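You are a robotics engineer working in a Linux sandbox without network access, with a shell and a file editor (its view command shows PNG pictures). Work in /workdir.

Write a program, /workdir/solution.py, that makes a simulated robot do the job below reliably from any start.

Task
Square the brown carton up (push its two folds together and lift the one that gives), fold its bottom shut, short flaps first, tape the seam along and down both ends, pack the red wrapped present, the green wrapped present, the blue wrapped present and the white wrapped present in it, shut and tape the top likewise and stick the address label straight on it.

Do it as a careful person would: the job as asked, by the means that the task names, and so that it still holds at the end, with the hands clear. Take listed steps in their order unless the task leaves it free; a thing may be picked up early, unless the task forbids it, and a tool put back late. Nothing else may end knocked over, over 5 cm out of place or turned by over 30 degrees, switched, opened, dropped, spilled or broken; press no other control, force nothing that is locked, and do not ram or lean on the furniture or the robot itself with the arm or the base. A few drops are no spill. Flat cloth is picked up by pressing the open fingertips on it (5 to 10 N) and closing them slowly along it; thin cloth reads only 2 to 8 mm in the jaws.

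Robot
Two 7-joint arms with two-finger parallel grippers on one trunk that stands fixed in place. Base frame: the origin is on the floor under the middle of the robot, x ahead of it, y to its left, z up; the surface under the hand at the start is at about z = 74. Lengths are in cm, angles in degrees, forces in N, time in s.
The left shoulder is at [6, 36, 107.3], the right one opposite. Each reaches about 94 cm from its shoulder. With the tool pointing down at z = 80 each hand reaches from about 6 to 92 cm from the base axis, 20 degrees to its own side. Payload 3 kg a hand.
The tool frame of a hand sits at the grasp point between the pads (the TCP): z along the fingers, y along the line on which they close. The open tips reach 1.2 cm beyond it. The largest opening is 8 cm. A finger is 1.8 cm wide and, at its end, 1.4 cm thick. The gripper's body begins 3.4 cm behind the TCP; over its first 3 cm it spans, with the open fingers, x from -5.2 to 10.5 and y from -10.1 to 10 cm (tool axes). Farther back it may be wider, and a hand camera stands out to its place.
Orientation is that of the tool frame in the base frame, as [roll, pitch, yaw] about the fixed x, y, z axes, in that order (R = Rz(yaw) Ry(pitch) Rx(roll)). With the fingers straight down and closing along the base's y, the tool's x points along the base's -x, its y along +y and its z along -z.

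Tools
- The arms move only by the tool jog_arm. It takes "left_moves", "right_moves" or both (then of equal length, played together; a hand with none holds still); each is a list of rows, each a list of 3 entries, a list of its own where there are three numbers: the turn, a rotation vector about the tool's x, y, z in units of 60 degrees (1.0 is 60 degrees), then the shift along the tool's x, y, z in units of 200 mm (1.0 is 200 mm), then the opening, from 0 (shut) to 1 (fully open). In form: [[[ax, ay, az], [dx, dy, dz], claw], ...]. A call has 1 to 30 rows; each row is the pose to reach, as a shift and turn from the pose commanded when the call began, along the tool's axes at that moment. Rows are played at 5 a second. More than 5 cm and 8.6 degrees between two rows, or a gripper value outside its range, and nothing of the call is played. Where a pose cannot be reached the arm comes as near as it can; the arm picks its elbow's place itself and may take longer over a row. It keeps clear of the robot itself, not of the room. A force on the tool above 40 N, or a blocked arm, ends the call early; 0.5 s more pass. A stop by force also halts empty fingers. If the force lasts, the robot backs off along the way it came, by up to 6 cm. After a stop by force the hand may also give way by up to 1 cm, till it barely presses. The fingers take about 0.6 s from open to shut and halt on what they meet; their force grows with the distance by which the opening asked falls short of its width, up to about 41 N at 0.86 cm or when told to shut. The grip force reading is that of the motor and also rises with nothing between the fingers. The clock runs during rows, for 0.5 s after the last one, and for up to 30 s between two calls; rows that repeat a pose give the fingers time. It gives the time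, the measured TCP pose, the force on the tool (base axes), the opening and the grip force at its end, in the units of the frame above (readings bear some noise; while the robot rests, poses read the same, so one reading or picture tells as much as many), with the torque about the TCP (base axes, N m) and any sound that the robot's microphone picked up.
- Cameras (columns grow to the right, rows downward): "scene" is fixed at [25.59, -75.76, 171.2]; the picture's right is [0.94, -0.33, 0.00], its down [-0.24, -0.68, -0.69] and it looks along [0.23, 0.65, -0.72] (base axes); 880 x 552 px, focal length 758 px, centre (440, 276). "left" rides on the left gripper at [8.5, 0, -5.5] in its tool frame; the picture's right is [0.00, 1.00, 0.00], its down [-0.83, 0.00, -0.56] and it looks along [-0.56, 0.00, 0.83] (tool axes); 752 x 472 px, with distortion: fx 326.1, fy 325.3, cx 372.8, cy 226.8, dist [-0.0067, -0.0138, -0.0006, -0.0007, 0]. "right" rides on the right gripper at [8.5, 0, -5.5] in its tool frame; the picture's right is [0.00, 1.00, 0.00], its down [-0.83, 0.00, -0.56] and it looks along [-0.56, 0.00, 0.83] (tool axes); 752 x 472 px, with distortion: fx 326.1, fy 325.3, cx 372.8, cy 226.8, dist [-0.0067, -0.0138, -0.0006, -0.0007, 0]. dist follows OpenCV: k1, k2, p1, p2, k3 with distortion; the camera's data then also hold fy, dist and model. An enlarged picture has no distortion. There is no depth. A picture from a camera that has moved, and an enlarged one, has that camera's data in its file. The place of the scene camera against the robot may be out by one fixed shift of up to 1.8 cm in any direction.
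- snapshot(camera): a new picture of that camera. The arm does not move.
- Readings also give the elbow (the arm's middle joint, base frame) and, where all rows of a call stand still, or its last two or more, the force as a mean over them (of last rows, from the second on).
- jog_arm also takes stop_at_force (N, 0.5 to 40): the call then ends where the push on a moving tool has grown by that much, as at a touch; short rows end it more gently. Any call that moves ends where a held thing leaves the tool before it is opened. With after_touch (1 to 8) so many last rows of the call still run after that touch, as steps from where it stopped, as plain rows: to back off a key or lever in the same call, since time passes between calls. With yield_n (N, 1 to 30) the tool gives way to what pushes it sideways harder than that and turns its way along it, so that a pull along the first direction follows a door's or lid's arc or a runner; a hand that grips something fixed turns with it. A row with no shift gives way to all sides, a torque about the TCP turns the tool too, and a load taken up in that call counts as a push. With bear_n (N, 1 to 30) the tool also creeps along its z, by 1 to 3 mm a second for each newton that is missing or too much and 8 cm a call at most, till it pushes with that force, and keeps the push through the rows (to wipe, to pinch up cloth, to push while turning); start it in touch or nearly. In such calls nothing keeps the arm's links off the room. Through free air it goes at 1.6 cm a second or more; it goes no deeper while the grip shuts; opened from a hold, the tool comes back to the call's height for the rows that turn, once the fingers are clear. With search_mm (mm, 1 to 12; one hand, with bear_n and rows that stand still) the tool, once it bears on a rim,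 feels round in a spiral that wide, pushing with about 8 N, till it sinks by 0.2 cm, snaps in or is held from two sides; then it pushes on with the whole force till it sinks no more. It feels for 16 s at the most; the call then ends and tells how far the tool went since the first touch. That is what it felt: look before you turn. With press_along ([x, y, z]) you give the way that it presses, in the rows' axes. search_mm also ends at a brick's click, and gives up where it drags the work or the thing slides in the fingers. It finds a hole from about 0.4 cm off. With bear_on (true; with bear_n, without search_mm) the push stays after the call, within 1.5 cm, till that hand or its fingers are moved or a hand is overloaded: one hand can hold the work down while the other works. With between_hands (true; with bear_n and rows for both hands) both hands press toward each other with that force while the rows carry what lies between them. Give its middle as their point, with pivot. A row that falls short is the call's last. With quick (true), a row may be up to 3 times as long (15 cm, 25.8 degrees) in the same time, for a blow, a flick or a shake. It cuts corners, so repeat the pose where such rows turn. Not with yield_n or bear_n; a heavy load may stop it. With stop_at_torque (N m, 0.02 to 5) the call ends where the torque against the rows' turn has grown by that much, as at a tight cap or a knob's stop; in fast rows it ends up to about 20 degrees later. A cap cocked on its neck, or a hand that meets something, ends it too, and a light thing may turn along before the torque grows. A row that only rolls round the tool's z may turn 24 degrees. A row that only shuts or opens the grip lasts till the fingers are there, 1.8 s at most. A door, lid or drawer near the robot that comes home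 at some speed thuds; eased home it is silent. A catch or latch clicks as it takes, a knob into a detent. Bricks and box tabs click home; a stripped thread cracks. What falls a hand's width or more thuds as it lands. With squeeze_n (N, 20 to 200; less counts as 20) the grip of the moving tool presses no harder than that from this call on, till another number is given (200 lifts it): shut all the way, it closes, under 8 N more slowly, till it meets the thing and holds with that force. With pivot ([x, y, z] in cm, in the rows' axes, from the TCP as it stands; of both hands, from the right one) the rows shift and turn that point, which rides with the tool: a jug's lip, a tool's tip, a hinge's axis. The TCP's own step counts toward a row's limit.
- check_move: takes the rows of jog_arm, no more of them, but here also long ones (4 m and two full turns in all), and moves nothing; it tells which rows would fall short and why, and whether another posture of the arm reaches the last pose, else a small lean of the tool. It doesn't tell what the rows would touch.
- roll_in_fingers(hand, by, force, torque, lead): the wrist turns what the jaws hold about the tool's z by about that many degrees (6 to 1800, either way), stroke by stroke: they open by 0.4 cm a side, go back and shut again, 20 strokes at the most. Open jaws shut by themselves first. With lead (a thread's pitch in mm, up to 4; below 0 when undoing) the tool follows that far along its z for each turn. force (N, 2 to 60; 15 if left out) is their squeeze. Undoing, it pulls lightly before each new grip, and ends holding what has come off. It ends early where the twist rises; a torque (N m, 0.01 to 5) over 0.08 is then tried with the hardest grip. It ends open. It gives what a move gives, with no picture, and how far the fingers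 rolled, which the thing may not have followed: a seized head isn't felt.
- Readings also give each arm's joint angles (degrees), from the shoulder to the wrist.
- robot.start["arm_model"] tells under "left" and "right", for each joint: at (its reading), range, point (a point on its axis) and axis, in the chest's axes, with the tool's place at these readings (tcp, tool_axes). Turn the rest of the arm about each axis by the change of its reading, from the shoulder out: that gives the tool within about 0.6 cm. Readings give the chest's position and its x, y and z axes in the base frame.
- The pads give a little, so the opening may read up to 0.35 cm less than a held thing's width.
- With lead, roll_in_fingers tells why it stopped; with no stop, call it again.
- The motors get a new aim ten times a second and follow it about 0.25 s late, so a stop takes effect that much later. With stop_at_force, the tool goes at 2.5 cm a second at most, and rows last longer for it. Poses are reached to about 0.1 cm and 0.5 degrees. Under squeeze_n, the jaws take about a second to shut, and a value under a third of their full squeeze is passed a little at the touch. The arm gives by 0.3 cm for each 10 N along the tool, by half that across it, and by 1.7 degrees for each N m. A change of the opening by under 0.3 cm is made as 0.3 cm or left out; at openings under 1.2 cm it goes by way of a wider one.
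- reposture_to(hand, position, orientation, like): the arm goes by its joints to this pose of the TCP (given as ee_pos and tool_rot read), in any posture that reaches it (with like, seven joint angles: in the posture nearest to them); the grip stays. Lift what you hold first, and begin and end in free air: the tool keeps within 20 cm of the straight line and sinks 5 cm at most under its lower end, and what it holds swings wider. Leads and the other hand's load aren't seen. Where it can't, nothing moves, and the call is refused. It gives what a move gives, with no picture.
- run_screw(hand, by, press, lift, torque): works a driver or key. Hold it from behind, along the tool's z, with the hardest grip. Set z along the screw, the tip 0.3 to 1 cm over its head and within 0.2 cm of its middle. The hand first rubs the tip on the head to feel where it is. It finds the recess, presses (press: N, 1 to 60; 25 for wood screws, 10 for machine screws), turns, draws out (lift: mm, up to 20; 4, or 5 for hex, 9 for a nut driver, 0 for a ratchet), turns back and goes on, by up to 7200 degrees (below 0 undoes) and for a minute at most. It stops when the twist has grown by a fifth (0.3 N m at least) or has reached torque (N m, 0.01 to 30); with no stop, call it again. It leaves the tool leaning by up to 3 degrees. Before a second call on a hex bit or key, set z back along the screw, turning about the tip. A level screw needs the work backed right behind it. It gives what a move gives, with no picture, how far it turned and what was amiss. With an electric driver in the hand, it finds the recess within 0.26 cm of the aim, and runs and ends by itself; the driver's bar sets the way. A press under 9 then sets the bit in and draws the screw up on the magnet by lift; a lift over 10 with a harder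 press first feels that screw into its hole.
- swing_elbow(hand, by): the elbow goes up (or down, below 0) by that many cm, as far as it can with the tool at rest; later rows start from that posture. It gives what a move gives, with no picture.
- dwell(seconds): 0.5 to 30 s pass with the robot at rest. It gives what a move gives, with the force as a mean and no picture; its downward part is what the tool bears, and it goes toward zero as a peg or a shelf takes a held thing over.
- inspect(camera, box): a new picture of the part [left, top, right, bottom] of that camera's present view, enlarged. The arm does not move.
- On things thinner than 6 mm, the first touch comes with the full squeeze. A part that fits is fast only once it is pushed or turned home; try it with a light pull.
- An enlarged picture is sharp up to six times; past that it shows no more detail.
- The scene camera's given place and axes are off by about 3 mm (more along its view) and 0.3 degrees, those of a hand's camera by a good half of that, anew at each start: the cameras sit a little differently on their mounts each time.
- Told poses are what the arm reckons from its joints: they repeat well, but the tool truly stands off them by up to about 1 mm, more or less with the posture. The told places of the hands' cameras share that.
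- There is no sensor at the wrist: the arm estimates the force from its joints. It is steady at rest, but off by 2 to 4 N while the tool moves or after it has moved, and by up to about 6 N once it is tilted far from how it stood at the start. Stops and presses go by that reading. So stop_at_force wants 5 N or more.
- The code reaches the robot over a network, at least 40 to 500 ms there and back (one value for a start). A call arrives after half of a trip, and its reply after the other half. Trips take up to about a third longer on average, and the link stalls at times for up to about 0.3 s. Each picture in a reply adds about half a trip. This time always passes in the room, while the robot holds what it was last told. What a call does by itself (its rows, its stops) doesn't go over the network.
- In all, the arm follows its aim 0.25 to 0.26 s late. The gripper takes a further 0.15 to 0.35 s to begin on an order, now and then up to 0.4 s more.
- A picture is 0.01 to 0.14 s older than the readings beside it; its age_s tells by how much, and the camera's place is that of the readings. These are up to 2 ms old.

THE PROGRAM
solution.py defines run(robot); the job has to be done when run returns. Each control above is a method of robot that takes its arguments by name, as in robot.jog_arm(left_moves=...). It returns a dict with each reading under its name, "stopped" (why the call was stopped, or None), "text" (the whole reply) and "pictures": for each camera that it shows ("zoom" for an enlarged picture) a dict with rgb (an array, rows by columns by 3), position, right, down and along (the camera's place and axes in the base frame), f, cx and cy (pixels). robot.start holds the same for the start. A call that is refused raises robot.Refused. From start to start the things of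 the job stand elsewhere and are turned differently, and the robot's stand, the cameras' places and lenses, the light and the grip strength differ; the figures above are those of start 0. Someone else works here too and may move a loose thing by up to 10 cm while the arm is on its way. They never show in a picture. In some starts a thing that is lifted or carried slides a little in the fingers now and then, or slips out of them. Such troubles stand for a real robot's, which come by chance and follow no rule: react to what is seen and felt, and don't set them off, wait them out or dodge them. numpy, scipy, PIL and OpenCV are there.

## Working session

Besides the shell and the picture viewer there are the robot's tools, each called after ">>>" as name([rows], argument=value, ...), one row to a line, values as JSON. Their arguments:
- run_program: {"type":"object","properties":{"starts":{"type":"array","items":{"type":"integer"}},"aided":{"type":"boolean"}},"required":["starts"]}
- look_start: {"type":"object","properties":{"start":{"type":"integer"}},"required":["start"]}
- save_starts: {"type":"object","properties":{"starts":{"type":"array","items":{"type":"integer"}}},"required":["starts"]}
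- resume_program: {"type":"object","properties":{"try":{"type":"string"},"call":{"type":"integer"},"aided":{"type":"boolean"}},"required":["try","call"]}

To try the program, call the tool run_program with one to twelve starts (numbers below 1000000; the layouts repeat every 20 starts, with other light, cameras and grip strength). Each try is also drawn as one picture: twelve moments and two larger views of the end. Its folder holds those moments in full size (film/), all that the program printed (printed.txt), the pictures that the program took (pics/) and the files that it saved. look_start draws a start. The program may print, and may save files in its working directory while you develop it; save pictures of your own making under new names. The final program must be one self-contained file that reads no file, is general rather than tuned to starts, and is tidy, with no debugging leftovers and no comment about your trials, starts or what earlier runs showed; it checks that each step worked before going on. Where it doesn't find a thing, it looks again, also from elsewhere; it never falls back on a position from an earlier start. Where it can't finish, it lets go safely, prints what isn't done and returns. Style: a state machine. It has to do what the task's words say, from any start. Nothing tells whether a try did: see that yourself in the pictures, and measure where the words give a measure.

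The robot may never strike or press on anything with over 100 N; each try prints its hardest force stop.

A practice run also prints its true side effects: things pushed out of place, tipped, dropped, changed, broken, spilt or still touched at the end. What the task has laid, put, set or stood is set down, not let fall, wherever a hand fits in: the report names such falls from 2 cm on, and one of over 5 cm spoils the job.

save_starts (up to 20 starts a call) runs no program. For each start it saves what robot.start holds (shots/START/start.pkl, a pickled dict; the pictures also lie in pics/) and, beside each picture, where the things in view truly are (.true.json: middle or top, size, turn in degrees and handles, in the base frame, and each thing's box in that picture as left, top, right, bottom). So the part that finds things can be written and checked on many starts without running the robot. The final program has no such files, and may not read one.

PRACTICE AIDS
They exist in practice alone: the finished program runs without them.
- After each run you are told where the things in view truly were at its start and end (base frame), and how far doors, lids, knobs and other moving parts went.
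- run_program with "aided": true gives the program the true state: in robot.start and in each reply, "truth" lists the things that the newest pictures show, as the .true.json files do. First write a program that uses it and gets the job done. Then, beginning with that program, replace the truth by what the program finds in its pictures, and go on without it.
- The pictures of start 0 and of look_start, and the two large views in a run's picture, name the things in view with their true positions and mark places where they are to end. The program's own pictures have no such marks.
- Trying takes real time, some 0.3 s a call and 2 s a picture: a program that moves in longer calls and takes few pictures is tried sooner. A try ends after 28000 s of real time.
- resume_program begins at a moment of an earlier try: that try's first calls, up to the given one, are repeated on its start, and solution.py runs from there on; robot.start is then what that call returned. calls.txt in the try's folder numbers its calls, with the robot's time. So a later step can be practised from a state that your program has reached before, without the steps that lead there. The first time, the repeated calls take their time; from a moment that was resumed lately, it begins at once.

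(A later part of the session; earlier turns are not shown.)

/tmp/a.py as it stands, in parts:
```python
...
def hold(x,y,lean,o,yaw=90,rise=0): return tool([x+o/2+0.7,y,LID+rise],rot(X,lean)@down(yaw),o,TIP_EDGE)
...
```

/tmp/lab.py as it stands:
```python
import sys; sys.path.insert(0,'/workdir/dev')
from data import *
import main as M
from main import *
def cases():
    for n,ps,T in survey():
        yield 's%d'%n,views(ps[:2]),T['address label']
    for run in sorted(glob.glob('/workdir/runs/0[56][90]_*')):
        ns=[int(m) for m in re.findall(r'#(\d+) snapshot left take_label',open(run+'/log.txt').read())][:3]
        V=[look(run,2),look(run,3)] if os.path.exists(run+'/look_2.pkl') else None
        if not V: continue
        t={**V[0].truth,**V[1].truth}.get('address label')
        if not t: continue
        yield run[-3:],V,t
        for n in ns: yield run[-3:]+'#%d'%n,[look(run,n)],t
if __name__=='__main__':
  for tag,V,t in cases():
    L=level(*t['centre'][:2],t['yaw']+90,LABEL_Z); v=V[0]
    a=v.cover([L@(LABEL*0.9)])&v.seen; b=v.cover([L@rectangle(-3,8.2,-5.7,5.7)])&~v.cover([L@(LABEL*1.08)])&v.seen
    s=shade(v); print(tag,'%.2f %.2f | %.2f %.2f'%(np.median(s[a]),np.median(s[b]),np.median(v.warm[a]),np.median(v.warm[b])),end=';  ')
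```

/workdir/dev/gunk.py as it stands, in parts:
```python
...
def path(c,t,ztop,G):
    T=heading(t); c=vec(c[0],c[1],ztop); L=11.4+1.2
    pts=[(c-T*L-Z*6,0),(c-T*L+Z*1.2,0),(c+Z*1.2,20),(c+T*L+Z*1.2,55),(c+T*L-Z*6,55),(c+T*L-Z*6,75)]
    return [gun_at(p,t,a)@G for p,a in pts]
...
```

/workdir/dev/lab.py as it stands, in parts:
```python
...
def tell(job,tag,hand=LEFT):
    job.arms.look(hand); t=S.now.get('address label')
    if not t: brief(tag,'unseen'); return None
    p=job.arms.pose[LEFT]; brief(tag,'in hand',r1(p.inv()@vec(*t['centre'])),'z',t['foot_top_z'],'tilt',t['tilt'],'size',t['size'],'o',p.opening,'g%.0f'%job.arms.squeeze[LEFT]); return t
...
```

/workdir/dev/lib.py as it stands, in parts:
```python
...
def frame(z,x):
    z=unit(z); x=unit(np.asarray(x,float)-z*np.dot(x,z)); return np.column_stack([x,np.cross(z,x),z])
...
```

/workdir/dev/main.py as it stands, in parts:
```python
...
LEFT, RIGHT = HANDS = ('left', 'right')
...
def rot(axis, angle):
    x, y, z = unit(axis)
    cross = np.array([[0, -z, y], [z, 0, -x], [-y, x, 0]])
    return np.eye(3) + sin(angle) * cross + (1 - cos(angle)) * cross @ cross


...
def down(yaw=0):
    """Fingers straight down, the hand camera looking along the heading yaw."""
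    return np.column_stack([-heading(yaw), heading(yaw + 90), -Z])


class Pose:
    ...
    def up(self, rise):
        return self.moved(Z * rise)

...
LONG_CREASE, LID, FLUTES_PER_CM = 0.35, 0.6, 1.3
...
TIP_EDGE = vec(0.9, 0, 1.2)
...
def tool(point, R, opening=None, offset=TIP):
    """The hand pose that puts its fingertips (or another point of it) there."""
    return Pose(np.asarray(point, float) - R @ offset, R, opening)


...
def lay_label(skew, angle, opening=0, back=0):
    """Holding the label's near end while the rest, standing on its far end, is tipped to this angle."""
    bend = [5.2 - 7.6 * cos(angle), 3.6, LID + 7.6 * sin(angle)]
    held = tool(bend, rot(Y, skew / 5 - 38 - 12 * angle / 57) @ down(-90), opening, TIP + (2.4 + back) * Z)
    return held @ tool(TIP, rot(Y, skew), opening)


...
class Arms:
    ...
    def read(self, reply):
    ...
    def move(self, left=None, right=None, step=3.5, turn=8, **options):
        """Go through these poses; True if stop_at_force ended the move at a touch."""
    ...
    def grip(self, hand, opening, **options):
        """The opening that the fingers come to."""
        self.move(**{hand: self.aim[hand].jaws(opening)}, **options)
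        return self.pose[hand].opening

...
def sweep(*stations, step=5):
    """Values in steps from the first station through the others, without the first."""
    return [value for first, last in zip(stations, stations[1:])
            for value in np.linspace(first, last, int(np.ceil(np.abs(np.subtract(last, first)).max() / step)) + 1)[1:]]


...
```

>>> run_program(starts=[192,212,232,194,214,234,198,217], aided=true)

```text
start 192: the program ran to its end; ended at 45 s after 24 calls; force stops 0; side effects: none; picture: runs/072_start192/film.png
truly, at the start (base frame, cm): brown carton middle [59.6, -0.8, 74.2], turned -111.0 degrees; wrapped present middle [58.5, 28.6, 76.5], turned -162.0 degrees; brown carton inside top [55.4, 0.8, 81.8], turned -111.0 degrees; wrapped present middle [48.9, 26.0, 76.7], turned -169.0 degrees; wrapped present middle [56.3, 36.7, 76.2], turned -167.0 degrees; wrapped present middle [46.7, 34.1, 76.4], turned -160.0 degrees; address label middle [70.4, 19.5, 81.5], turned -90.0 degrees; brown carton back wall middle [54.3, -14.8, 75.1], turned to 178.0 degrees (shut 90.0, open 0.0); brown carton back top flap middle [62.6, -17.9, 75.1], turned to 0.0 degrees (shut 90.0, open 0.0); brown carton right wall middle [53.0, -18.1, 74.4], turned to 2.0 degrees (shut 90.0, open 0.0); brown carton back bottom flap middle [46.0, -11.6, 75.1], turned to 0.0 degrees (shut 90.0, open 0.0); brown carton left wall middle [60.8, 2.5, 74.8], turned to 2.0 degrees (shut 90.0, open 0.0); brown carton right top flap middle [61.0, -21.1, 74.4], turned to -0.0 degrees (shut 90.0, open 0.0); brown carton right bottom flap middle [45.1, -15.1, 74.4], turned to -0.0 degrees (shut 90.0, open 0.0); brown carton front top flap middle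 [67.9, -3.9, 74.2], turned to 0.0 degrees (shut 90.0, open 0.0); brown carton front bottom flap middle [51.3, 2.4, 74.2], turned to 0.0 degrees (shut 90.0, open 0.0)
truly, at the end (base frame, cm): address label middle [47.1, -7.0, 75.3], turned -121.0 degrees; brown carton back wall middle [47.1, -12.9, 75.1], turned to 178.0 degrees (shut 90.0, open 0.0); brown carton back top flap middle [54.7, -17.5, 75.1], turned to 0.0 degrees (shut 90.0, open 0.0); brown carton right wall middle [45.3, -15.9, 74.4], turned to 2.0 degrees (shut 90.0, open 0.0); brown carton front top flap middle [62.5, -4.7, 74.2], turned to 0.0 degrees (shut 90.0, open 0.0); brown carton back bottom flap middle [39.5, -8.3, 75.1], turned to 0.0 degrees (shut 90.0, open 0.0); brown carton left wall middle [56.7, 2.9, 74.8], turned to 2.0 degrees (shut 90.0, open 0.0); brown carton right top flap middle [52.6, -20.3, 74.4], turned to -0.0 degrees (shut 90.0, open 0.0); brown carton left top flap middle [64.0, -1.5, 74.8], turned to 0.0 degrees (shut 90.0, open 0.0); brown carton front bottom flap middle [47.3, 4.5, 74.2], turned to 0.0 degrees (shut 90.0, open 0.0); brown carton right bottom flap middle [38.0, -11.5, 74.4], turned to -0.0 degrees (shut 90.0, open 0.0); brown carton left bottom flap middle [49.5, 7.3, 74.8], turned to 0.0 degrees (shut 90.0, open 0.0); label feeder middle [73.0, 19.5, 77.7], turned -90.0 degrees; carton leaflet middle [88.7, -15.3, 87.3], turned -101.0 degrees; red tape gun middle [54.5, -46.7, 76.9], turned 14.0 degrees
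truly, parts that move: brown carton back wall turns from 90 (shut) to 0 (open) degrees: 178 at the start, 178 to 178 on the way, 178 at the end; brown carton back top flap turns from 90 (shut) to 0 (open) degrees: 0 at the start, 0 to 0 on the way, 0 at the end; brown carton right wall turns from 90 (shut) to 0 (open) degrees: 2 at the start, 2 to 2 on the way, 2 at the end; brown carton back bottom flap turns from 90 (shut) to 0 (open) degrees: 0 at the start, 0 to 0 on the way, 0 at the end; brown carton left wall turns from 90 (shut) to 0 (open) degrees: 2 at the start, 2 to 2 on the way, 2 at the end; brown carton right top flap turns from 90 (shut) to 0 (open) degrees: -0 at the start, -0 to -0 on the way, -0 at the end; brown carton right bottom flap turns from 90 (shut) to 0 (open) degrees: -0 at the start, -0 to -0 on the way, -0 at the end; brown carton front top flap turns from 90 (shut) to 0 (open) degrees: 0 at the start, 0 to 0 on the way, 0 at the end

start 212: the program ran to its end; ended at 48 s after 24 calls; force stops 0; side effects: parcel label is still touched; picture: runs/072_start212/film.png
truly, at the start (base frame, cm): brown carton middle [59.6, -0.8, 74.2], turned -111.0 degrees; wrapped present middle [58.5, 28.6, 76.5], turned -162.0 degrees; brown carton inside top [55.4, 0.8, 81.8], turned -111.0 degrees; wrapped present middle [48.9, 26.0, 76.7], turned -169.0 degrees; wrapped present middle [56.3, 36.7, 76.2], turned -167.0 degrees; wrapped present middle [46.7, 34.1, 76.4], turned -160.0 degrees; address label middle [70.4, 19.5, 81.5], turned -90.0 degrees; brown carton back top flap middle [62.6, -17.9, 75.1], turned to 0.0 degrees (shut 90.0, open 0.0); brown carton front top flap middle [67.9, -3.9, 74.2], turned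 to 0.0 degrees (shut 90.0, open 0.0); brown carton back wall middle [54.3, -14.8, 75.1], turned to 178.0 degrees (shut 90.0, open 0.0); brown carton right top flap middle [61.0, -21.1, 74.4], turned to -0.0 degrees (shut 90.0, open 0.0); brown carton left top flap middle [68.8, -0.5, 74.8], turned to 0.0 degrees (shut 90.0, open 0.0); brown carton right wall middle [53.0, -18.1, 74.4], turned to 2.0 degrees (shut 90.0, open 0.0); brown carton left wall middle [60.8, 2.5, 74.8], turned to 2.0 degrees (shut 90.0, open 0.0); carton leaflet middle [88.7, -15.3, 87.3], turned -101.0 degrees; brown carton back bottom flap middle [46.0, -11.6, 75.1], turned to 0.0 degrees (shut 90.0, open 0.0)
truly, at the end (base frame, cm): brown carton middle [56.4, -1.1, 78.8], turned -112.0 degrees; wrapped present middle [48.9, 26.0, 76.7], turned -169.0 degrees; wrapped present middle [46.7, 34.1, 76.4], turned -160.0 degrees; address label middle [53.3, -10.1, 85.6], turned -111.0 degrees; brown carton back wall middle [51.4, -14.8, 82.3], turned to 175.7 degrees (shut 90.0, open 0.0); brown carton back bottom flap middle [43.5, -11.4, 84.5], turned to 0.5 degrees (shut 90.0, open 0.0); brown carton right bottom flap middle [42.3, -14.8, 84.0], turned to -0.1 degrees (shut 90.0, open 0.0); brown carton right wall middle [49.8, -18.2, 81.9], turned to 4.3 degrees (shut 90.0, open 0.0); brown carton front bottom flap middle [48.6, 2.3, 81.0], turned to 0.0 degrees (shut 90.0, open 0.0); brown carton back top flap middle [59.3, -18.3, 80.1], turned to 0.0 degrees (shut 90.0, open 0.0); brown carton left bottom flap middle [50.5, 5.5, 81.3], turned to 0.0 degrees (shut 90.0, open 0.0); brown carton left wall middle [58.0, 2.2, 79.2], turned to 4.3 degrees (shut 90.0, open 0.0); brown carton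 right top flap middle [57.4, -21.4, 79.8], turned to -0.0 degrees (shut 90.0, open 0.0); brown carton front top flap middle [64.3, -4.6, 76.6], turned to 0.0 degrees (shut 90.0, open 0.0); brown carton left top flap middle [65.5, -1.1, 77.1], turned to 0.0 degrees (shut 90.0, open 0.0); label feeder middle [73.0, 19.5, 77.7], turned -90.0 degrees
truly, parts that move: brown carton back top flap turns from 90 (shut) to 0 (open) degrees: 0 at the start, 0 to 0 on the way, 0 at the end; brown carton front top flap turns from 90 (shut) to 0 (open) degrees: 0 at the start, 0 to 0 on the way, 0 at the end; brown carton back wall turns from 90 (shut) to 0 (open) degrees: 178 at the start, 175.7 to 178 on the way, 175.7 at the end; brown carton right top flap turns from 90 (shut) to 0 (open) degrees: -0 at the start, -0 to -0 on the way, -0 at the end; brown carton left top flap turns from 90 (shut) to 0 (open) degrees: 0 at the start, 0 to 0 on the way, 0 at the end; brown carton right wall turns from 90 (shut) to 0 (open) degrees: 2 at the start, 2 to 4.3 on the way, 4.3 at the end; brown carton left wall turns from 90 (shut) to 0 (open) degrees: 2 at the start, 2 to 4.3 on the way, 4.3 at the end; brown carton back bottom flap turns from 90 (shut) to 0 (open) degrees: 0 at the start, 0 to 0.5 on the way, 0.5 at the end

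start 232: the program ran to its end; ended at 47 s after 24 calls; force stops 0; side effects: none; picture: runs/072_start232/film.png
truly, at the start (base frame, cm): brown carton middle [59.6, -0.7, 74.2], turned -111.0 degrees; wrapped present middle [58.5, 28.7, 76.5], turned -162.0 degrees; brown carton inside top [55.4, 0.8, 81.8], turned -111.0 degrees; wrapped present middle [48.9, 26.0, 76.7], turned -169.0 degrees; wrapped present middle [56.3, 36.8, 76.2], turned -167.0 degrees; wrapped present middle [46.6, 34.1, 76.4], turned -160.0 degrees; address label middle [70.4, 19.5, 81.5], turned -90.0 degrees; brown carton back wall middle [54.3, -14.8, 75.1], turned to 178.0 degrees (shut 90.0, open 0.0); brown carton back top flap middle [62.6, -17.9, 75.1], turned to 0.0 degrees (shut 90.0, open 0.0); brown carton right wall middle [53.1, -18.1, 74.4], turned to 2.0 degrees (shut 90.0, open 0.0); brown carton right top flap middle [61.0, -21.1, 74.4], turned to -0.0 degrees (shut 90.0, open 0.0); brown carton back bottom flap middle [46.0, -11.6, 75.1], turned to 0.0 degrees (shut 90.0, open 0.0); brown carton front top flap middle [67.9, -3.9, 74.2], turned to 0.0 degrees (shut 90.0, open 0.0); brown carton left wall middle [60.8, 2.5, 74.8], turned to 2.0 degrees (shut 90.0, open 0.0); brown carton left top flap middle [68.8, -0.5, 74.8], turned to 0.0 degrees (shut 90.0, open 0.0); brown carton right bottom flap middle [45.1, -15.0, 74.4], turned to -0.0 degrees (shut 90.0, open 0.0)
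truly, at the end (base frame, cm): wrapped present middle [58.5, 28.7, 76.5], turned -162.0 degrees; wrapped present middle [56.3, 36.8, 76.2], turned -167.0 degrees; address label middle [48.1, -7.6, 75.4], turned -121.0 degrees; brown carton back top flap middle [50.2, -16.4, 75.1], turned to 0.0 degrees (shut 90.0, open 0.0); brown carton back wall middle [43.1, -11.2, 75.1], turned to 178.0 degrees (shut 90.0, open 0.0); brown carton front top flap middle [59.1, -4.3, 74.2], turned to 0.0 degrees (shut 90.0, open 0.0); brown carton left top flap middle [60.8, -1.2, 74.8], turned to 0.0 degrees (shut 90.0, open 0.0); brown carton left wall middle [54.0, 3.8, 74.8], turned to 2.0 degrees (shut 90.0, open 0.0); brown carton right top flap middle [47.8, -19.0, 74.4], turned to -0.0 degrees (shut 90.0, open 0.0); brown carton right wall middle [41.0, -14.0, 74.4], turned to 2.0 degrees (shut 90.0, open 0.0); brown carton back bottom flap middle [35.9, -5.9, 75.1], turned to 0.5 degrees (shut 90.0, open 0.0); brown carton front bottom flap middle [44.7, 6.2, 74.2], turned to 0.1 degrees (shut 90.0, open 0.0); brown carton left bottom flap middle [47.1, 8.8, 74.8], turned to 0.0 degrees (shut 90.0, open 0.0); brown carton right bottom flap middle [34.1, -9.0, 74.4], turned to -0.1 degrees (shut 90.0, open 0.0); label feeder middle [73.0, 19.5, 77.7], turned -90.0 degrees; carton leaflet middle [88.8, -15.2, 87.3], turned -101.0 degrees
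truly, parts that move: brown carton back wall turns from 90 (shut) to 0 (open) degrees: 178 at the start, 178 to 178 on the way, 178 at the end; brown carton back top flap turns from 90 (shut) to 0 (open) degrees: 0 at the start, 0 to 0 on the way, 0 at the end; brown carton right wall turns from 90 (shut) to 0 (open) degrees: 2 at the start, 2 to 2 on the way, 2 at the end; brown carton right top flap turns from 90 (shut) to 0 (open) degrees: -0 at the start, -0 to -0 on the way, -0 at the end; brown carton back bottom flap turns from 90 (shut) to 0 (open) degrees: 0 at the start, 0 to 0.5 on the way, 0.5 at the end; brown carton front top flap turns from 90 (shut) to 0 (open) degrees: 0 at the start, 0 to 0 on the way, 0 at the end; brown carton left wall turns from 90 (shut) to 0 (open) degrees: 2 at the start, 2 to 2 on the way, 2 at the end; brown carton left top flap turns from 90 (shut) to 0 (open) degrees: 0 at the start, 0 to 0 on the way, 0 at the end

start 194: the program crashed; ended at 31 s after 12 calls; force stops 0; side effects: parcel label is still touched; picture: runs/072_start194/film.png
truly, at the start (base frame, cm): brown carton middle [54.5, -5.8, 74.2], turned -65.0 degrees; wrapped present middle [42.8, 34.8, 76.5], turned 37.0 degrees; brown carton inside top [50.5, -7.7, 81.8], turned -65.0 degrees; wrapped present middle [51.1, 40.4, 76.7], turned 30.0 degrees; wrapped present middle [47.5, 27.8, 76.2], turned 32.0 degrees; wrapped present middle [55.8, 33.4, 76.4], turned 39.0 degrees; address label middle [72.1, 29.7, 81.5], turned -89.0 degrees; present board middle [49.3, 34.1, 74.4], turned 34.0 degrees; brown carton left bottom flap middle [45.3, -6.3, 74.8], turned to 0.0 degrees (shut 90.0, open 0.0); brown carton front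 bottom flap middle [46.5, -9.6, 74.2], turned to 0.0 degrees (shut 90.0, open 0.0); brown carton left wall middle [53.0, -2.7, 74.8], turned to 2.0 degrees (shut 90.0, open 0.0); brown carton left top flap middle [60.7, 1.0, 74.8], turned to 0.0 degrees (shut 90.0, open 0.0); brown carton back bottom flap middle [52.9, -23.2, 75.1], turned to 0.0 degrees (shut 90.0, open 0.0); brown carton front top flap middle [62.5, -2.0, 74.2], turned to 0.0 degrees (shut 90.0, open 0.0); brown carton back wall middle [60.9, -19.4, 75.1], turned to 178.0 degrees (shut 90.0, open 0.0); label feeder middle [74.7, 29.7, 77.7], turned -89.0 degrees
truly, at the end (base frame, cm): wrapped present middle [42.8, 34.8, 76.5], turned 37.0 degrees; brown carton inside top [50.5, -7.7, 81.8], turned -65.0 degrees; wrapped present middle [51.1, 40.4, 76.7], turned 30.0 degrees; wrapped present middle [47.5, 27.8, 76.2], turned 32.0 degrees; wrapped present middle [55.8, 33.5, 76.4], turned 39.0 degrees; address label middle [58.8, -12.4, 93.6], turned -66.0 degrees; brown carton back wall middle [60.9, -19.4, 75.1], turned to 178.0 degrees (shut 90.0, open 0.0); brown carton back bottom flap middle [52.9, -23.2, 75.1], turned to 0.0 degrees (shut 90.0, open 0.0); brown carton front bottom flap middle [46.5, -9.6, 74.2], turned to 0.0 degrees (shut 90.0, open 0.0); brown carton left wall middle [53.0, -2.7, 74.8], turned to 2.0 degrees (shut 90.0, open 0.0); brown carton left bottom flap middle [45.3, -6.3, 74.8], turned to 0.0 degrees (shut 90.0, open 0.0); brown carton right bottom flap middle [54.8, -26.2, 74.4], turned to -0.0 degrees (shut 90.0, open 0.0); brown carton back top flap middle [69.0, -15.6, 75.1], turned to 0.0 degrees (shut 90.0, open 0.0); brown carton front top flap middle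 [62.5, -2.0, 74.2], turned to 0.0 degrees (shut 90.0, open 0.0); brown carton left top flap middle [60.7, 1.0, 74.8], turned to 0.0 degrees (shut 90.0, open 0.0); red tape gun middle [59.6, -40.8, 76.9], turned -9.0 degrees
truly, parts that move: brown carton left bottom flap turns from 90 (shut) to 0 (open) degrees: 0 at the start, 0 to 0 on the way, 0 at the end; brown carton front bottom flap turns from 90 (shut) to 0 (open) degrees: 0 at the start, 0 to 0 on the way, 0 at the end; brown carton left wall turns from 90 (shut) to 0 (open) degrees: 2 at the start, 2 to 2 on the way, 2 at the end; brown carton left top flap turns from 90 (shut) to 0 (open) degrees: 0 at the start, 0 to 0 on the way, 0 at the end; brown carton back bottom flap turns from 90 (shut) to 0 (open) degrees: 0 at the start, 0 to 0 on the way, 0 at the end; brown carton front top flap turns from 90 (shut) to 0 (open) degrees: 0 at the start, 0 to 0 on the way, 0 at the end; brown carton back wall turns from 90 (shut) to 0 (open) degrees: 178 at the start, 178 to 178 on the way, 178 at the end; brown carton right bottom flap turns from 90 (shut) to 0 (open) degrees: -0 at the start, -0 to -0 on the way, -0 at the end
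Traceback (most recent call last):
  File "solution.py", line 13, in run
    lab.run(robot,exp)
    ~~~~~~~^^^^^^^^^^^
  File "/workdir/dev/lab.py", line 30, in run
    arms.move(left=frame@lay_label(job.skew,57).up(14),step=2.5)
    ~~~~~~~~~^^^^^^^^^^^^^^^^^^^^^^^^^^^^^^^^^^^^^^^^^^^^^^^^^^^
  File "/workdir/dev/main.py", line 1145, in move
    raise (Slip if 'left the tool' in problem else Trouble)(problem.split(';')[0])
main.Trouble: left hand out of reach, approached as far as the arm can

start 214: the program crashed; ended at 33 s after 12 calls; force stops 0; side effects: parcel label is still touched; picture: runs/072_start214/film.png
truly, at the start (base frame, cm): brown carton middle [54.5, -5.8, 74.2], turned -65.0 degrees; wrapped present middle [42.8, 34.8, 76.5], turned 37.0 degrees; brown carton inside top [50.5, -7.7, 81.8], turned -65.0 degrees; wrapped present middle [51.1, 40.4, 76.7], turned 30.0 degrees; wrapped present middle [47.5, 27.8, 76.2], turned 32.0 degrees; wrapped present middle [55.8, 33.5, 76.4], turned 39.0 degrees; address label middle [72.1, 29.7, 81.5], turned -88.0 degrees; present board middle [49.3, 34.1, 74.4], turned 34.0 degrees; brown carton back wall middle [60.9, -19.4, 75.1], turned to 178.0 degrees (shut 90.0, open 0.0); brown carton back bottom flap middle [52.9, -23.2, 75.1], turned to 0.0 degrees (shut 90.0, open 0.0); brown carton left wall middle [53.0, -2.6, 74.8], turned to 2.0 degrees (shut 90.0, open 0.0); brown carton front bottom flap middle [46.5, -9.6, 74.2], turned to 0.0 degrees (shut 90.0, open 0.0); brown carton left bottom flap middle [45.3, -6.3, 74.8], turned to 0.0 degrees (shut 90.0, open 0.0); brown carton back top flap middle [69.0, -15.5, 75.1], turned to 0.0 degrees (shut 90.0, open 0.0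); brown carton front top flap middle [62.5, -2.0, 74.2], turned to 0.0 degrees (shut 90.0, open 0.0); brown carton left top flap middle [60.7, 1.0, 74.8], turned to 0.0 degrees (shut 90.0, open 0.0)
truly, at the end (base frame, cm): wrapped present middle [42.8, 34.8, 76.5], turned 37.0 degrees; wrapped present middle [51.1, 40.4, 76.7], turned 30.0 degrees; wrapped present middle [47.5, 27.8, 76.2], turned 32.0 degrees; wrapped present middle [55.8, 33.5, 76.4], turned 39.0 degrees; address label middle [58.8, -12.3, 93.7], turned -66.0 degrees; brown carton back wall middle [60.9, -19.4, 75.1], turned to 178.0 degrees (shut 90.0, open 0.0); brown carton back bottom flap middle [52.9, -23.2, 75.1], turned to 0.0 degrees (shut 90.0, open 0.0); brown carton left wall middle [53.0, -2.6, 74.8], turned to 2.0 degrees (shut 90.0, open 0.0); brown carton front bottom flap middle [46.5, -9.6, 74.2], turned to 0.0 degrees (shut 90.0, open 0.0); brown carton left bottom flap middle [45.3, -6.3, 74.8], turned to 0.0 degrees (shut 90.0, open 0.0); brown carton back top flap middle [69.0, -15.5, 75.1], turned to 0.0 degrees (shut 90.0, open 0.0); brown carton front top flap middle [62.5, -2.0, 74.2], turned to 0.0 degrees (shut 90.0, open 0.0); brown carton left top flap middle [60.7, 1.0, 74.8], turned to 0.0 degrees (shut 90.0, open 0.0); red tape gun middle [59.6, -40.8, 76.9], turned -9.0 degrees; carton leaflet middle [87.6, -2.1, 87.3], turned -84.0 degrees
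truly, parts that move: brown carton back wall turns from 90 (shut) to 0 (open) degrees: 178 at the start, 178 to 178 on the way, 178 at the end; brown carton back bottom flap turns from 90 (shut) to 0 (open) degrees: 0 at the start, 0 to 0 on the way, 0 at the end; brown carton left wall turns from 90 (shut) to 0 (open) degrees: 2 at the start, 2 to 2 on the way, 2 at the end; brown carton front bottom flap turns from 90 (shut) to 0 (open) degrees: 0 at the start, 0 to 0 on the way, 0 at the end; brown carton left bottom flap turns from 90 (shut) to 0 (open) degrees: 0 at the start, 0 to 0 on the way, 0 at the end; brown carton back top flap turns from 90 (shut) to 0 (open) degrees: 0 at the start, 0 to 0 on the way, 0 at the end; brown carton front top flap turns from 90 (shut) to 0 (open) degrees: 0 at the start, 0 to 0 on the way, 0 at the end; brown carton left top flap turns from 90 (shut) to 0 (open) degrees: 0 at the start, 0 to 0 on the way, 0 at the end
Traceback (most recent call last):
  File "solution.py", line 13, in run
    lab.run(robot,exp)
    ~~~~~~~^^^^^^^^^^^
  File "/workdir/dev/lab.py", line 30, in run
    arms.move(left=frame@lay_label(job.skew,57).up(14),step=2.5)
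    ~~~~~~~~~^^^^^^^^^^^^^^^^^^^^^^^^^^^^^^^^^^^^^^^^^^^^^^^^^^^
  File "/workdir/dev/main.py", line 1145, in move
    raise (Slip if 'left the tool' in problem else Trouble)(problem.split(';')[0])
main.Trouble: left hand out of reach, approached as far as the arm can

start 234: the program crashed; ended at 34 s after 12 calls; force stops 0; side effects: parcel label is still touched; picture: runs/072_start234/film.png
truly, at the start (base frame, cm): brown carton middle [54.5, -5.8, 74.2], turned -65.0 degrees; wrapped present middle [42.8, 34.8, 76.5], turned 37.0 degrees; brown carton inside top [50.5, -7.7, 81.8], turned -65.0 degrees; wrapped present middle [51.1, 40.4, 76.7], turned 30.0 degrees; wrapped present middle [47.5, 27.8, 76.2], turned 32.0 degrees; wrapped present middle [55.8, 33.4, 76.4], turned 39.0 degrees; address label middle [72.1, 29.7, 81.5], turned -89.0 degrees; brown carton left bottom flap middle [45.3, -6.3, 74.8], turned to 0.0 degrees (shut 90.0, open 0.0); brown carton front bottom flap middle [46.5, -9.6, 74.2], turned to 0.0 degrees (shut 90.0, open 0.0); brown carton left wall middle [53.0, -2.7, 74.8], turned to 2.0 degrees (shut 90.0, open 0.0); present board middle [49.3, 34.1, 74.4], turned 34.0 degrees; brown carton left top flap middle [60.7, 1.0, 74.8], turned to 0.0 degrees (shut 90.0, open 0.0); brown carton back bottom flap middle [52.9, -23.2, 75.1], turned to 0.0 degrees (shut 90.0, open 0.0); brown carton front top flap middle [62.5, -2.0, 74.2], turned to 0.0 degrees (shut 90.0, open 0.0); brown carton back wall middle [60.9, -19.4, 75.1], turned to 178.0 degrees (shut 90.0, open 0.0); brown carton right bottom flap middle [54.8, -26.2, 74.4], turned to -0.0 degrees (shut 90.0, open 0.0)
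truly, at the end (base frame, cm): wrapped present middle [42.8, 34.8, 76.5], turned 37.0 degrees; brown carton inside top [50.5, -7.7, 81.8], turned -65.0 degrees; wrapped present middle [47.5, 27.8, 76.2], turned 32.0 degrees; address label middle [58.9, -12.0, 93.7], turned -67.0 degrees; brown carton back wall middle [60.9, -19.4, 75.1], turned to 178.0 degrees (shut 90.0, open 0.0); brown carton back bottom flap middle [52.9, -23.2, 75.1], turned to 0.0 degrees (shut 90.0, open 0.0); brown carton left wall middle [53.0, -2.7, 74.8], turned to 2.0 degrees (shut 90.0, open 0.0); brown carton front bottom flap middle [46.5, -9.6, 74.2], turned to 0.0 degrees (shut 90.0, open 0.0); brown carton left bottom flap middle [45.3, -6.3, 74.8], turned to 0.0 degrees (shut 90.0, open 0.0); brown carton back top flap middle [69.0, -15.6, 75.1], turned to 0.0 degrees (shut 90.0, open 0.0); brown carton right bottom flap middle [54.8, -26.2, 74.4], turned to -0.0 degrees (shut 90.0, open 0.0); brown carton front top flap middle [62.5, -2.0, 74.2], turned to 0.0 degrees (shut 90.0, open 0.0); brown carton left top flap middle [60.7, 1.0, 74.8], turned to 0.0 degrees (shut 90.0, open 0.0); red tape gun middle [59.6, -40.8, 76.9], turned -9.0 degrees; carton leaflet middle [87.6, -2.1, 87.3], turned -84.0 degrees
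truly, parts that move: brown carton left bottom flap turns from 90 (shut) to 0 (open) degrees: 0 at the start, 0 to 0 on the way, 0 at the end; brown carton front bottom flap turns from 90 (shut) to 0 (open) degrees: 0 at the start, 0 to 0 on the way, 0 at the end; brown carton left wall turns from 90 (shut) to 0 (open) degrees: 2 at the start, 2 to 2 on the way, 2 at the end; brown carton left top flap turns from 90 (shut) to 0 (open) degrees: 0 at the start, 0 to 0 on the way, 0 at the end; brown carton back bottom flap turns from 90 (shut) to 0 (open) degrees: 0 at the start, 0 to 0 on the way, 0 at the end; brown carton front top flap turns from 90 (shut) to 0 (open) degrees: 0 at the start, 0 to 0 on the way, 0 at the end; brown carton back wall turns from 90 (shut) to 0 (open) degrees: 178 at the start, 178 to 178 on the way, 178 at the end; brown carton right bottom flap turns from 90 (shut) to 0 (open) degrees: -0 at the start, -0 to -0 on the way, -0 at the end
Traceback (most recent call last):
  File "solution.py", line 13, in run
    lab.run(robot,exp)
    ~~~~~~~^^^^^^^^^^^
  File "/workdir/dev/lab.py", line 30, in run
    arms.move(left=frame@lay_label(job.skew,57).up(14),step=2.5)
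    ~~~~~~~~~^^^^^^^^^^^^^^^^^^^^^^^^^^^^^^^^^^^^^^^^^^^^^^^^^^^
  File "/workdir/dev/main.py", line 1145, in move
    raise (Slip if 'left the tool' in problem else Trouble)(problem.split(';')[0])
main.Trouble: left hand out of reach, approached as far as the arm can

start 198: the program ran to its end; ended at 54 s after 24 calls; force stops 0; side effects: parcel label is still touched; picture: runs/072_start198/film.png
truly, at the start (base frame, cm): brown carton middle [51.5, -1.0, 74.2], turned -90.0 degrees; wrapped present middle [41.5, 24.4, 76.5], turned 91.0 degrees; brown carton inside top [47.0, -1.0, 81.8], turned -90.0 degrees; wrapped present middle [41.9, 34.4, 76.7], turned 84.0 degrees; wrapped present middle [49.9, 24.2, 76.2], turned 86.0 degrees; wrapped present middle [50.3, 34.2, 76.4], turned 93.0 degrees; address label middle [65.4, 24.5, 81.5], turned -90.0 degrees; brown carton left top flap middle [60.0, 2.5, 74.8], turned to 0.0 degrees (shut 90.0, open 0.0); brown carton front top flap middle [60.4, -1.0, 74.2], turned to 0.0 degrees (shut 90.0, open 0.0); brown carton left wall middle [51.5, 2.5, 74.8], turned to 2.0 degrees (shut 90.0, open 0.0); brown carton back top flap middle [60.4, -16.0, 75.1], turned to 0.0 degrees (shut 90.0, open 0.0); brown carton back wall middle [51.5, -16.0, 75.1], turned to 178.0 degrees (shut 90.0, open 0.0); present board middle [45.9, 29.3, 74.4], turned 88.0 degrees; brown carton left bottom flap middle [43.0, 2.5, 74.8], turned to 0.0 degrees (shut 90.0, open 0.0); brown carton front bottom flap middle [42.6, -1.0, 74.2], turned to 0.0 degrees (shut 90.0, open 0.0); brown carton right top flap middle [60.0, -19.5, 74.4], turned to -0.0 degrees (shut 90.0, open 0.0)
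truly, at the end (base frame, cm): brown carton middle [51.5, -1.0, 74.2], turned -90.0 degrees; address label middle [49.6, -11.7, 85.4], turned -92.0 degrees; brown carton back bottom flap middle [42.6, -16.0, 75.1], turned to 0.5 degrees (shut 90.0, open 0.0); brown carton back wall middle [51.5, -16.0, 75.1], turned to 178.0 degrees (shut 90.0, open 0.0); brown carton right bottom flap middle [43.0, -19.5, 74.4], turned to -0.1 degrees (shut 90.0, open 0.0); brown carton right wall middle [51.5, -19.6, 74.4], turned to 2.0 degrees (shut 90.0, open 0.0); brown carton front bottom flap middle [42.6, -1.0, 74.2], turned to 0.1 degrees (shut 90.0, open 0.0); brown carton left bottom flap middle [43.0, 2.5, 74.8], turned to 0.0 degrees (shut 90.0, open 0.0); brown carton back top flap middle [60.4, -16.0, 75.1], turned to 0.0 degrees (shut 90.0, open 0.0); brown carton left wall middle [51.5, 2.5, 74.8], turned to 2.0 degrees (shut 90.0, open 0.0); brown carton right top flap middle [60.0, -19.5, 74.4], turned to -0.0 degrees (shut 90.0, open 0.0); brown carton front top flap middle [60.4, -1.0, 74.2], turned to 0.0 degrees (shut 90.0, open 0.0); brown carton left top flap middle [60.0, 2.5, 74.8], turned to 0.0 degrees (shut 90.0, open 0.0); red tape gun middle [53.5, -38.0, 76.9], turned 10.0 degrees; carton leaflet middle [84.5, -3.5, 87.3], turned -90.0 degrees; label feeder middle [68.0, 24.5, 77.7], turned -90.0 degrees
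truly, parts that move: brown carton left top flap turns from 90 (shut) to 0 (open) degrees: 0 at the start, 0 to 0 on the way, 0 at the end; brown carton front top flap turns from 90 (shut) to 0 (open) degrees: 0 at the start, 0 to 0 on the way, 0 at the end; brown carton left wall turns from 90 (shut) to 0 (open) degrees: 2 at the start, 2 to 2 on the way, 2 at the end; brown carton back top flap turns from 90 (shut) to 0 (open) degrees: 0 at the start, 0 to 0 on the way, 0 at the end; brown carton back wall turns from 90 (shut) to 0 (open) degrees: 178 at the start, 178 to 178 on the way, 178 at the end; brown carton left bottom flap turns from 90 (shut) to 0 (open) degrees: 0 at the start, 0 to 0 on the way, 0 at the end; brown carton front bottom flap turns from 90 (shut) to 0 (open) degrees: 0 at the start, 0 to 0.1 on the way, 0.1 at the end; brown carton right top flap turns from 90 (shut) to 0 (open) degrees: -0 at the start, -0 to -0 on the way, -0 at the end

start 217: the program ran to its end; ended at 46 s after 24 calls; force stops 0; side effects: parcel label is still touched; picture: runs/072_start217/film.png
truly, at the start (base frame, cm): brown carton middle [45.2, -5.4, 74.2], turned -79.0 degrees; wrapped present middle [30.7, 26.0, 76.5], turned 63.0 degrees; brown carton inside top [40.8, -6.2, 81.8], turned -79.0 degrees; wrapped present middle [35.6, 34.7, 76.7], turned 56.0 degrees; wrapped present middle [38.0, 21.9, 76.2], turned 58.0 degrees; wrapped present middle [42.9, 30.6, 76.4], turned 65.0 degrees; address label middle [59.6, 28.8, 81.5], turned -80.0 degrees; label feeder middle [62.1, 29.2, 77.7], turned -80.0 degrees; brown carton left bottom flap middle [36.2, -3.5, 74.8], turned to 0.0 degrees (shut 90.0, open 0.0); brown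 carton left wall middle [44.5, -1.9, 74.8], turned to 2.0 degrees (shut 90.0, open 0.0); present board middle [36.8, 28.3, 74.4], turned 60.0 degrees; brown carton front bottom flap middle [36.5, -7.1, 74.2], turned to 0.0 degrees (shut 90.0, open 0.0); brown carton left top flap middle [52.9, -0.3, 74.8], turned to 0.0 degrees (shut 90.0, open 0.0); brown carton back bottom flap middle [39.3, -21.8, 75.1], turned to 0.0 degrees (shut 90.0, open 0.0); brown carton back wall middle [48.1, -20.1, 75.1], turned to 178.0 degrees (shut 90.0, open 0.0); brown carton front top flap middle [53.9, -3.7, 74.2], turned to 0.0 degrees (shut 90.0, open 0.0)
truly, at the end (base frame, cm): wrapped present middle [30.7, 26.1, 76.5], turned 63.0 degrees; address label middle [43.2, -16.7, 84.3], turned -80.0 degrees; brown carton back wall middle [40.5, -22.3, 75.1], turned to 178.0 degrees (shut 90.0, open 0.0); brown carton back top flap middle [49.4, -22.3, 75.1], turned to 0.0 degrees (shut 90.0, open 0.0); brown carton right wall middle [40.5, -25.9, 74.4], turned to 2.0 degrees (shut 90.0, open 0.0); brown carton front top flap middle [49.3, -7.3, 74.2], turned to 0.0 degrees (shut 90.0, open 0.0); brown carton left wall middle [40.4, -3.8, 74.8], turned to 2.0 degrees (shut 90.0, open 0.0); brown carton back bottom flap middle [31.6, -22.4, 75.1], turned to 0.0 degrees (shut 90.0, open 0.0); brown carton left top flap middle [48.9, -3.8, 74.8], turned to 0.0 degrees (shut 90.0, open 0.0); brown carton front bottom flap middle [31.6, -7.4, 74.2], turned to 0.0 degrees (shut 90.0, open 0.0); brown carton right bottom flap middle [32.0, -25.9, 74.4], turned to -0.0 degrees (shut 90.0, open 0.0); brown carton left bottom flap middle [31.9, -3.9, 74.8], turned to 0.0 degrees (shut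 90.0, open 0.0); red tape gun middle [42.6, -40.3, 76.9], turned 12.0 degrees; carton leaflet middle [78.7, -2.2, 87.3], turned -73.0 degrees
truly, parts that move: brown carton left bottom flap turns from 90 (shut) to 0 (open) degrees: 0 at the start, 0 to 0 on the way, 0 at the end; brown carton left wall turns from 90 (shut) to 0 (open) degrees: 2 at the start, 2 to 2 on the way, 2 at the end; brown carton front bottom flap turns from 90 (shut) to 0 (open) degrees: 0 at the start, 0 to 0 on the way, 0 at the end; brown carton left top flap turns from 90 (shut) to 0 (open) degrees: 0 at the start, 0 to 0 on the way, 0 at the end; brown carton back bottom flap turns from 90 (shut) to 0 (open) degrees: 0 at the start, 0 to 0 on the way, 0 at the end; brown carton back wall turns from 90 (shut) to 0 (open) degrees: 178 at the start, 178 to 178 on the way, 178 at the end; brown carton front top flap turns from 90 (shut) to 0 (open) degrees: 0 at the start, 0 to 0 on the way, 0 at the end; brown carton right wall turns from 90 (shut) to 0 (open) degrees: 2 at the start, 2 to 2 on the way, 2 at the end
```

```bash
cd /workdir; for r in runs/072_*; do echo $r; grep -v "find_\|^>" $r/brief.txt | cut -c1-150; done
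```

```text
runs/072_start192
lifted in hand [-0.1,-0.8,5.5] z [86.9, 95.4] tilt 51 size [7.6, 11.4, 0.0] o 0.03 g39
above K [2.1,3.5,5.6] z [1.4,9.8] tilt 50 yaw0 F [1,2,2]
laid K [0.2,3.6,1.5] z [0.0,3.0] tilt 0 yaw0 F [0,2,6]
open K [0.1,3.5,1.2] z [-0.1,2.6] tilt 0 yaw0 F [0,1,3]
back 3 K [-2.2,3.2,2.4] z [0.0,4.9] tilt 29 yaw-4 F [2,2,-1]
back 8 K [-6.8,3.3,0.0] z [0.0,0.1] tilt 0 yaw-11 F [1,3,1]
up K [-6.8,3.3,0.0] z [0.0,0.1] tilt 0 yaw-11 F [1,2,1]
runs/072_start194
lifted in hand [-0.5,-0.8,5.5] z [86.8, 95.3] tilt 51 size [7.6, 11.4, 0.0] o 0.03 g43
#12 gap 0.0 
#12 [] left hand out of reach, approached as far as the arm can:row 19 (row 19: the arm would meet the other arm; short by 0.9 cm and 0.0 degrees) arm
runs/072_start198
lifted in hand [-0.5,-0.8,5.3] z [86.9, 95.4] tilt 51 size [7.6, 11.4, 0.0] o 0.04 g40
above K [1.8,3.3,5.7] z [1.4,9.9] tilt 51 yaw0 F [1,1,-1]
laid K [0.2,3.3,1.5] z [0.0,3.1] tilt 1 yaw0 F [2,2,-3]
open K [0.2,3.3,1.3] z [0.0,2.7] tilt 14 yaw0 F [1,1,-2]
back 3 K [-2.0,3.2,2.5] z [0.0,5.1] tilt 27 yaw-1 F [1,1,-2]
back 8 K [-6.7,3.2,4.5] z [-0.1,9.1] tilt 54 yaw-3 F [0,1,-3]
up K [1.5,3.1,10.1] z [5.8,14.5] tilt 52 yaw-2 F [1,-1,-2]
runs/072_start212
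lifted in hand [-0.2,-0.8,5.6] z [86.8, 95.3] tilt 51 size [7.6, 11.4, 0.0] o 0.04 g34
above K [2.1,3.4,5.5] z [1.2,9.7] tilt 51 yaw0 F [-1,-1,2]
laid K [0.4,3.4,1.5] z [0.0,3.0] tilt 1 yaw0 F [0,-1,4]
open K [0.1,3.4,1.2] z [0.0,2.5] tilt 0 yaw0 F [-1,-1,2]
back 3 K [-2.1,3.2,2.4] z [0.0,4.9] tilt 36 yaw-2 F [0,-1,-2]
back 8 K [-7.3,2.5,5.1] z [1.2,9.1] tilt 89 yaw-15 F [-1,-1,-3]
up K [0.5,2.7,10.3] z [5.5,15.0] tilt 90 yaw-2 F [-2,-2,-1]
runs/072_start214
lifted in hand [-0.5,-0.8,5.4] z [87.0, 95.5] tilt 51 size [7.6, 11.4, 0.0] o 0.04 g26
#12 gap 0.0 
#12 [] left hand out of reach, approached as far as the arm can:row 19 (row 19: the arm would meet the other arm; short by 0.8 cm and 0.0 degrees) arm
runs/072_start217
lifted in hand [0.1,-0.9,5.4] z [86.8, 95.4] tilt 51 size [7.6, 11.4, 0.0] o 0.03 g37
above K [1.9,3.6,5.6] z [1.3,9.8] tilt 51 yaw-1 F [0,-2,0]
laid K [0.1,3.6,1.5] z [0.0,3.0] tilt 3 yaw0 F [1,0,0]
open K [-0.1,3.6,1.3] z [0.0,2.6] tilt 1 yaw0 F [1,-1,0]
back 3 K [-2.2,3.3,2.5] z [0.0,4.9] tilt 37 yaw-4 F [0,-1,-2]
back 8 K [-6.6,3.0,4.5] z [0.0,9.0] tilt 53 yaw-8 F [1,-1,-2]
up K [-1.7,2.7,9.0] z [2.8,15.3] tilt 96 yaw0 F [0,-2,-1]
runs/072_start232
lifted in hand [-0.1,-0.8,5.3] z [86.9, 95.4] tilt 51 size [7.6, 11.4, 0.0] o 0.03 g26
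above K [1.9,3.5,5.6] z [1.3,9.8] tilt 51 yaw-1 F [-1,-2,0]
laid K [0.2,3.5,1.5] z [0.0,3.0] tilt 1 yaw0 F [-2,-1,2]
open K [-0.0,3.5,1.3] z [0.0,2.7] tilt 2 yaw-1 F [-1,-1,1]
back 3 K [-2.3,3.3,2.5] z [0.0,5.0] tilt 38 yaw-4 F [0,-2,-1]
back 8 K [-5.2,2.6,0.1] z [0.0,0.2] tilt 0 yaw-11 F [1,-1,-1]
up K [-5.2,2.6,0.1] z [0.0,0.2] tilt 0 yaw-11 F [-1,-1,0]
runs/072_start234
lifted in hand [-0.2,-0.7,5.5] z [86.9, 95.4] tilt 51 size [7.6, 11.4, 0.0] o 0.03 g38
#12 gap 0.0 
#12 [] left hand out of reach, approached as far as the arm can:row 19 (row 19: the arm would meet the other arm; short by 1.2 cm and 1.0 degrees) arm
```

```bash
cd /workdir
python3 - <<'E'
s=open('dev/lab.py').read()
s=s.replace("    arms.move(left=frame@lay_label(job.skew,57).up(14),step=2.5)\n","""    hold=frame@tool([6,-11,LID],rot(X,35)@down(90),0,TIP_EDGE)
    arms.move(right=hold.up(6)); arms.move(right=hold.up(-1),step=0.4,stop_at_force=12)
    arms.move(left=frame@lay_label(job.skew,57).up(14),step=2.5)
""")
open('dev/lab.py','w').write(s)
E
cat > solution.py <<'E'
import sys; sys.path.insert(0,'/workdir/dev')
import lab
from main import *
def exp(job,arms,frame,skew,tell):
    arms.move(left=[frame @ lay_label(skew, angle) for angle in (57, *sweep(57, 0))], step=0.6); tell('laid')
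    arms.move(left=frame @ lay_label(skew, 0).up(-0.3), step=0.15); tell('-0.3')
    arms.move(left=frame @ lay_label(skew, 0).up(-0.6), step=0.15); tell('-0.6')
    arms.move(left=frame @ lay_label(skew, 0), step=0.3)
    arms.grip(LEFT, 1.2); tell('open')
    for b in (1,2,3,8):
        arms.move(left=frame @ lay_label(skew, 0, 1.2, b), step=0.3 if b<4 else 1); t=tell('back %d'%b)
        if t and t['foot_top_z'][1]-t['foot_top_z'][0]<0.5: return
def run(robot):
    lab.run(robot,exp)
E
```

```text
(no output)
```

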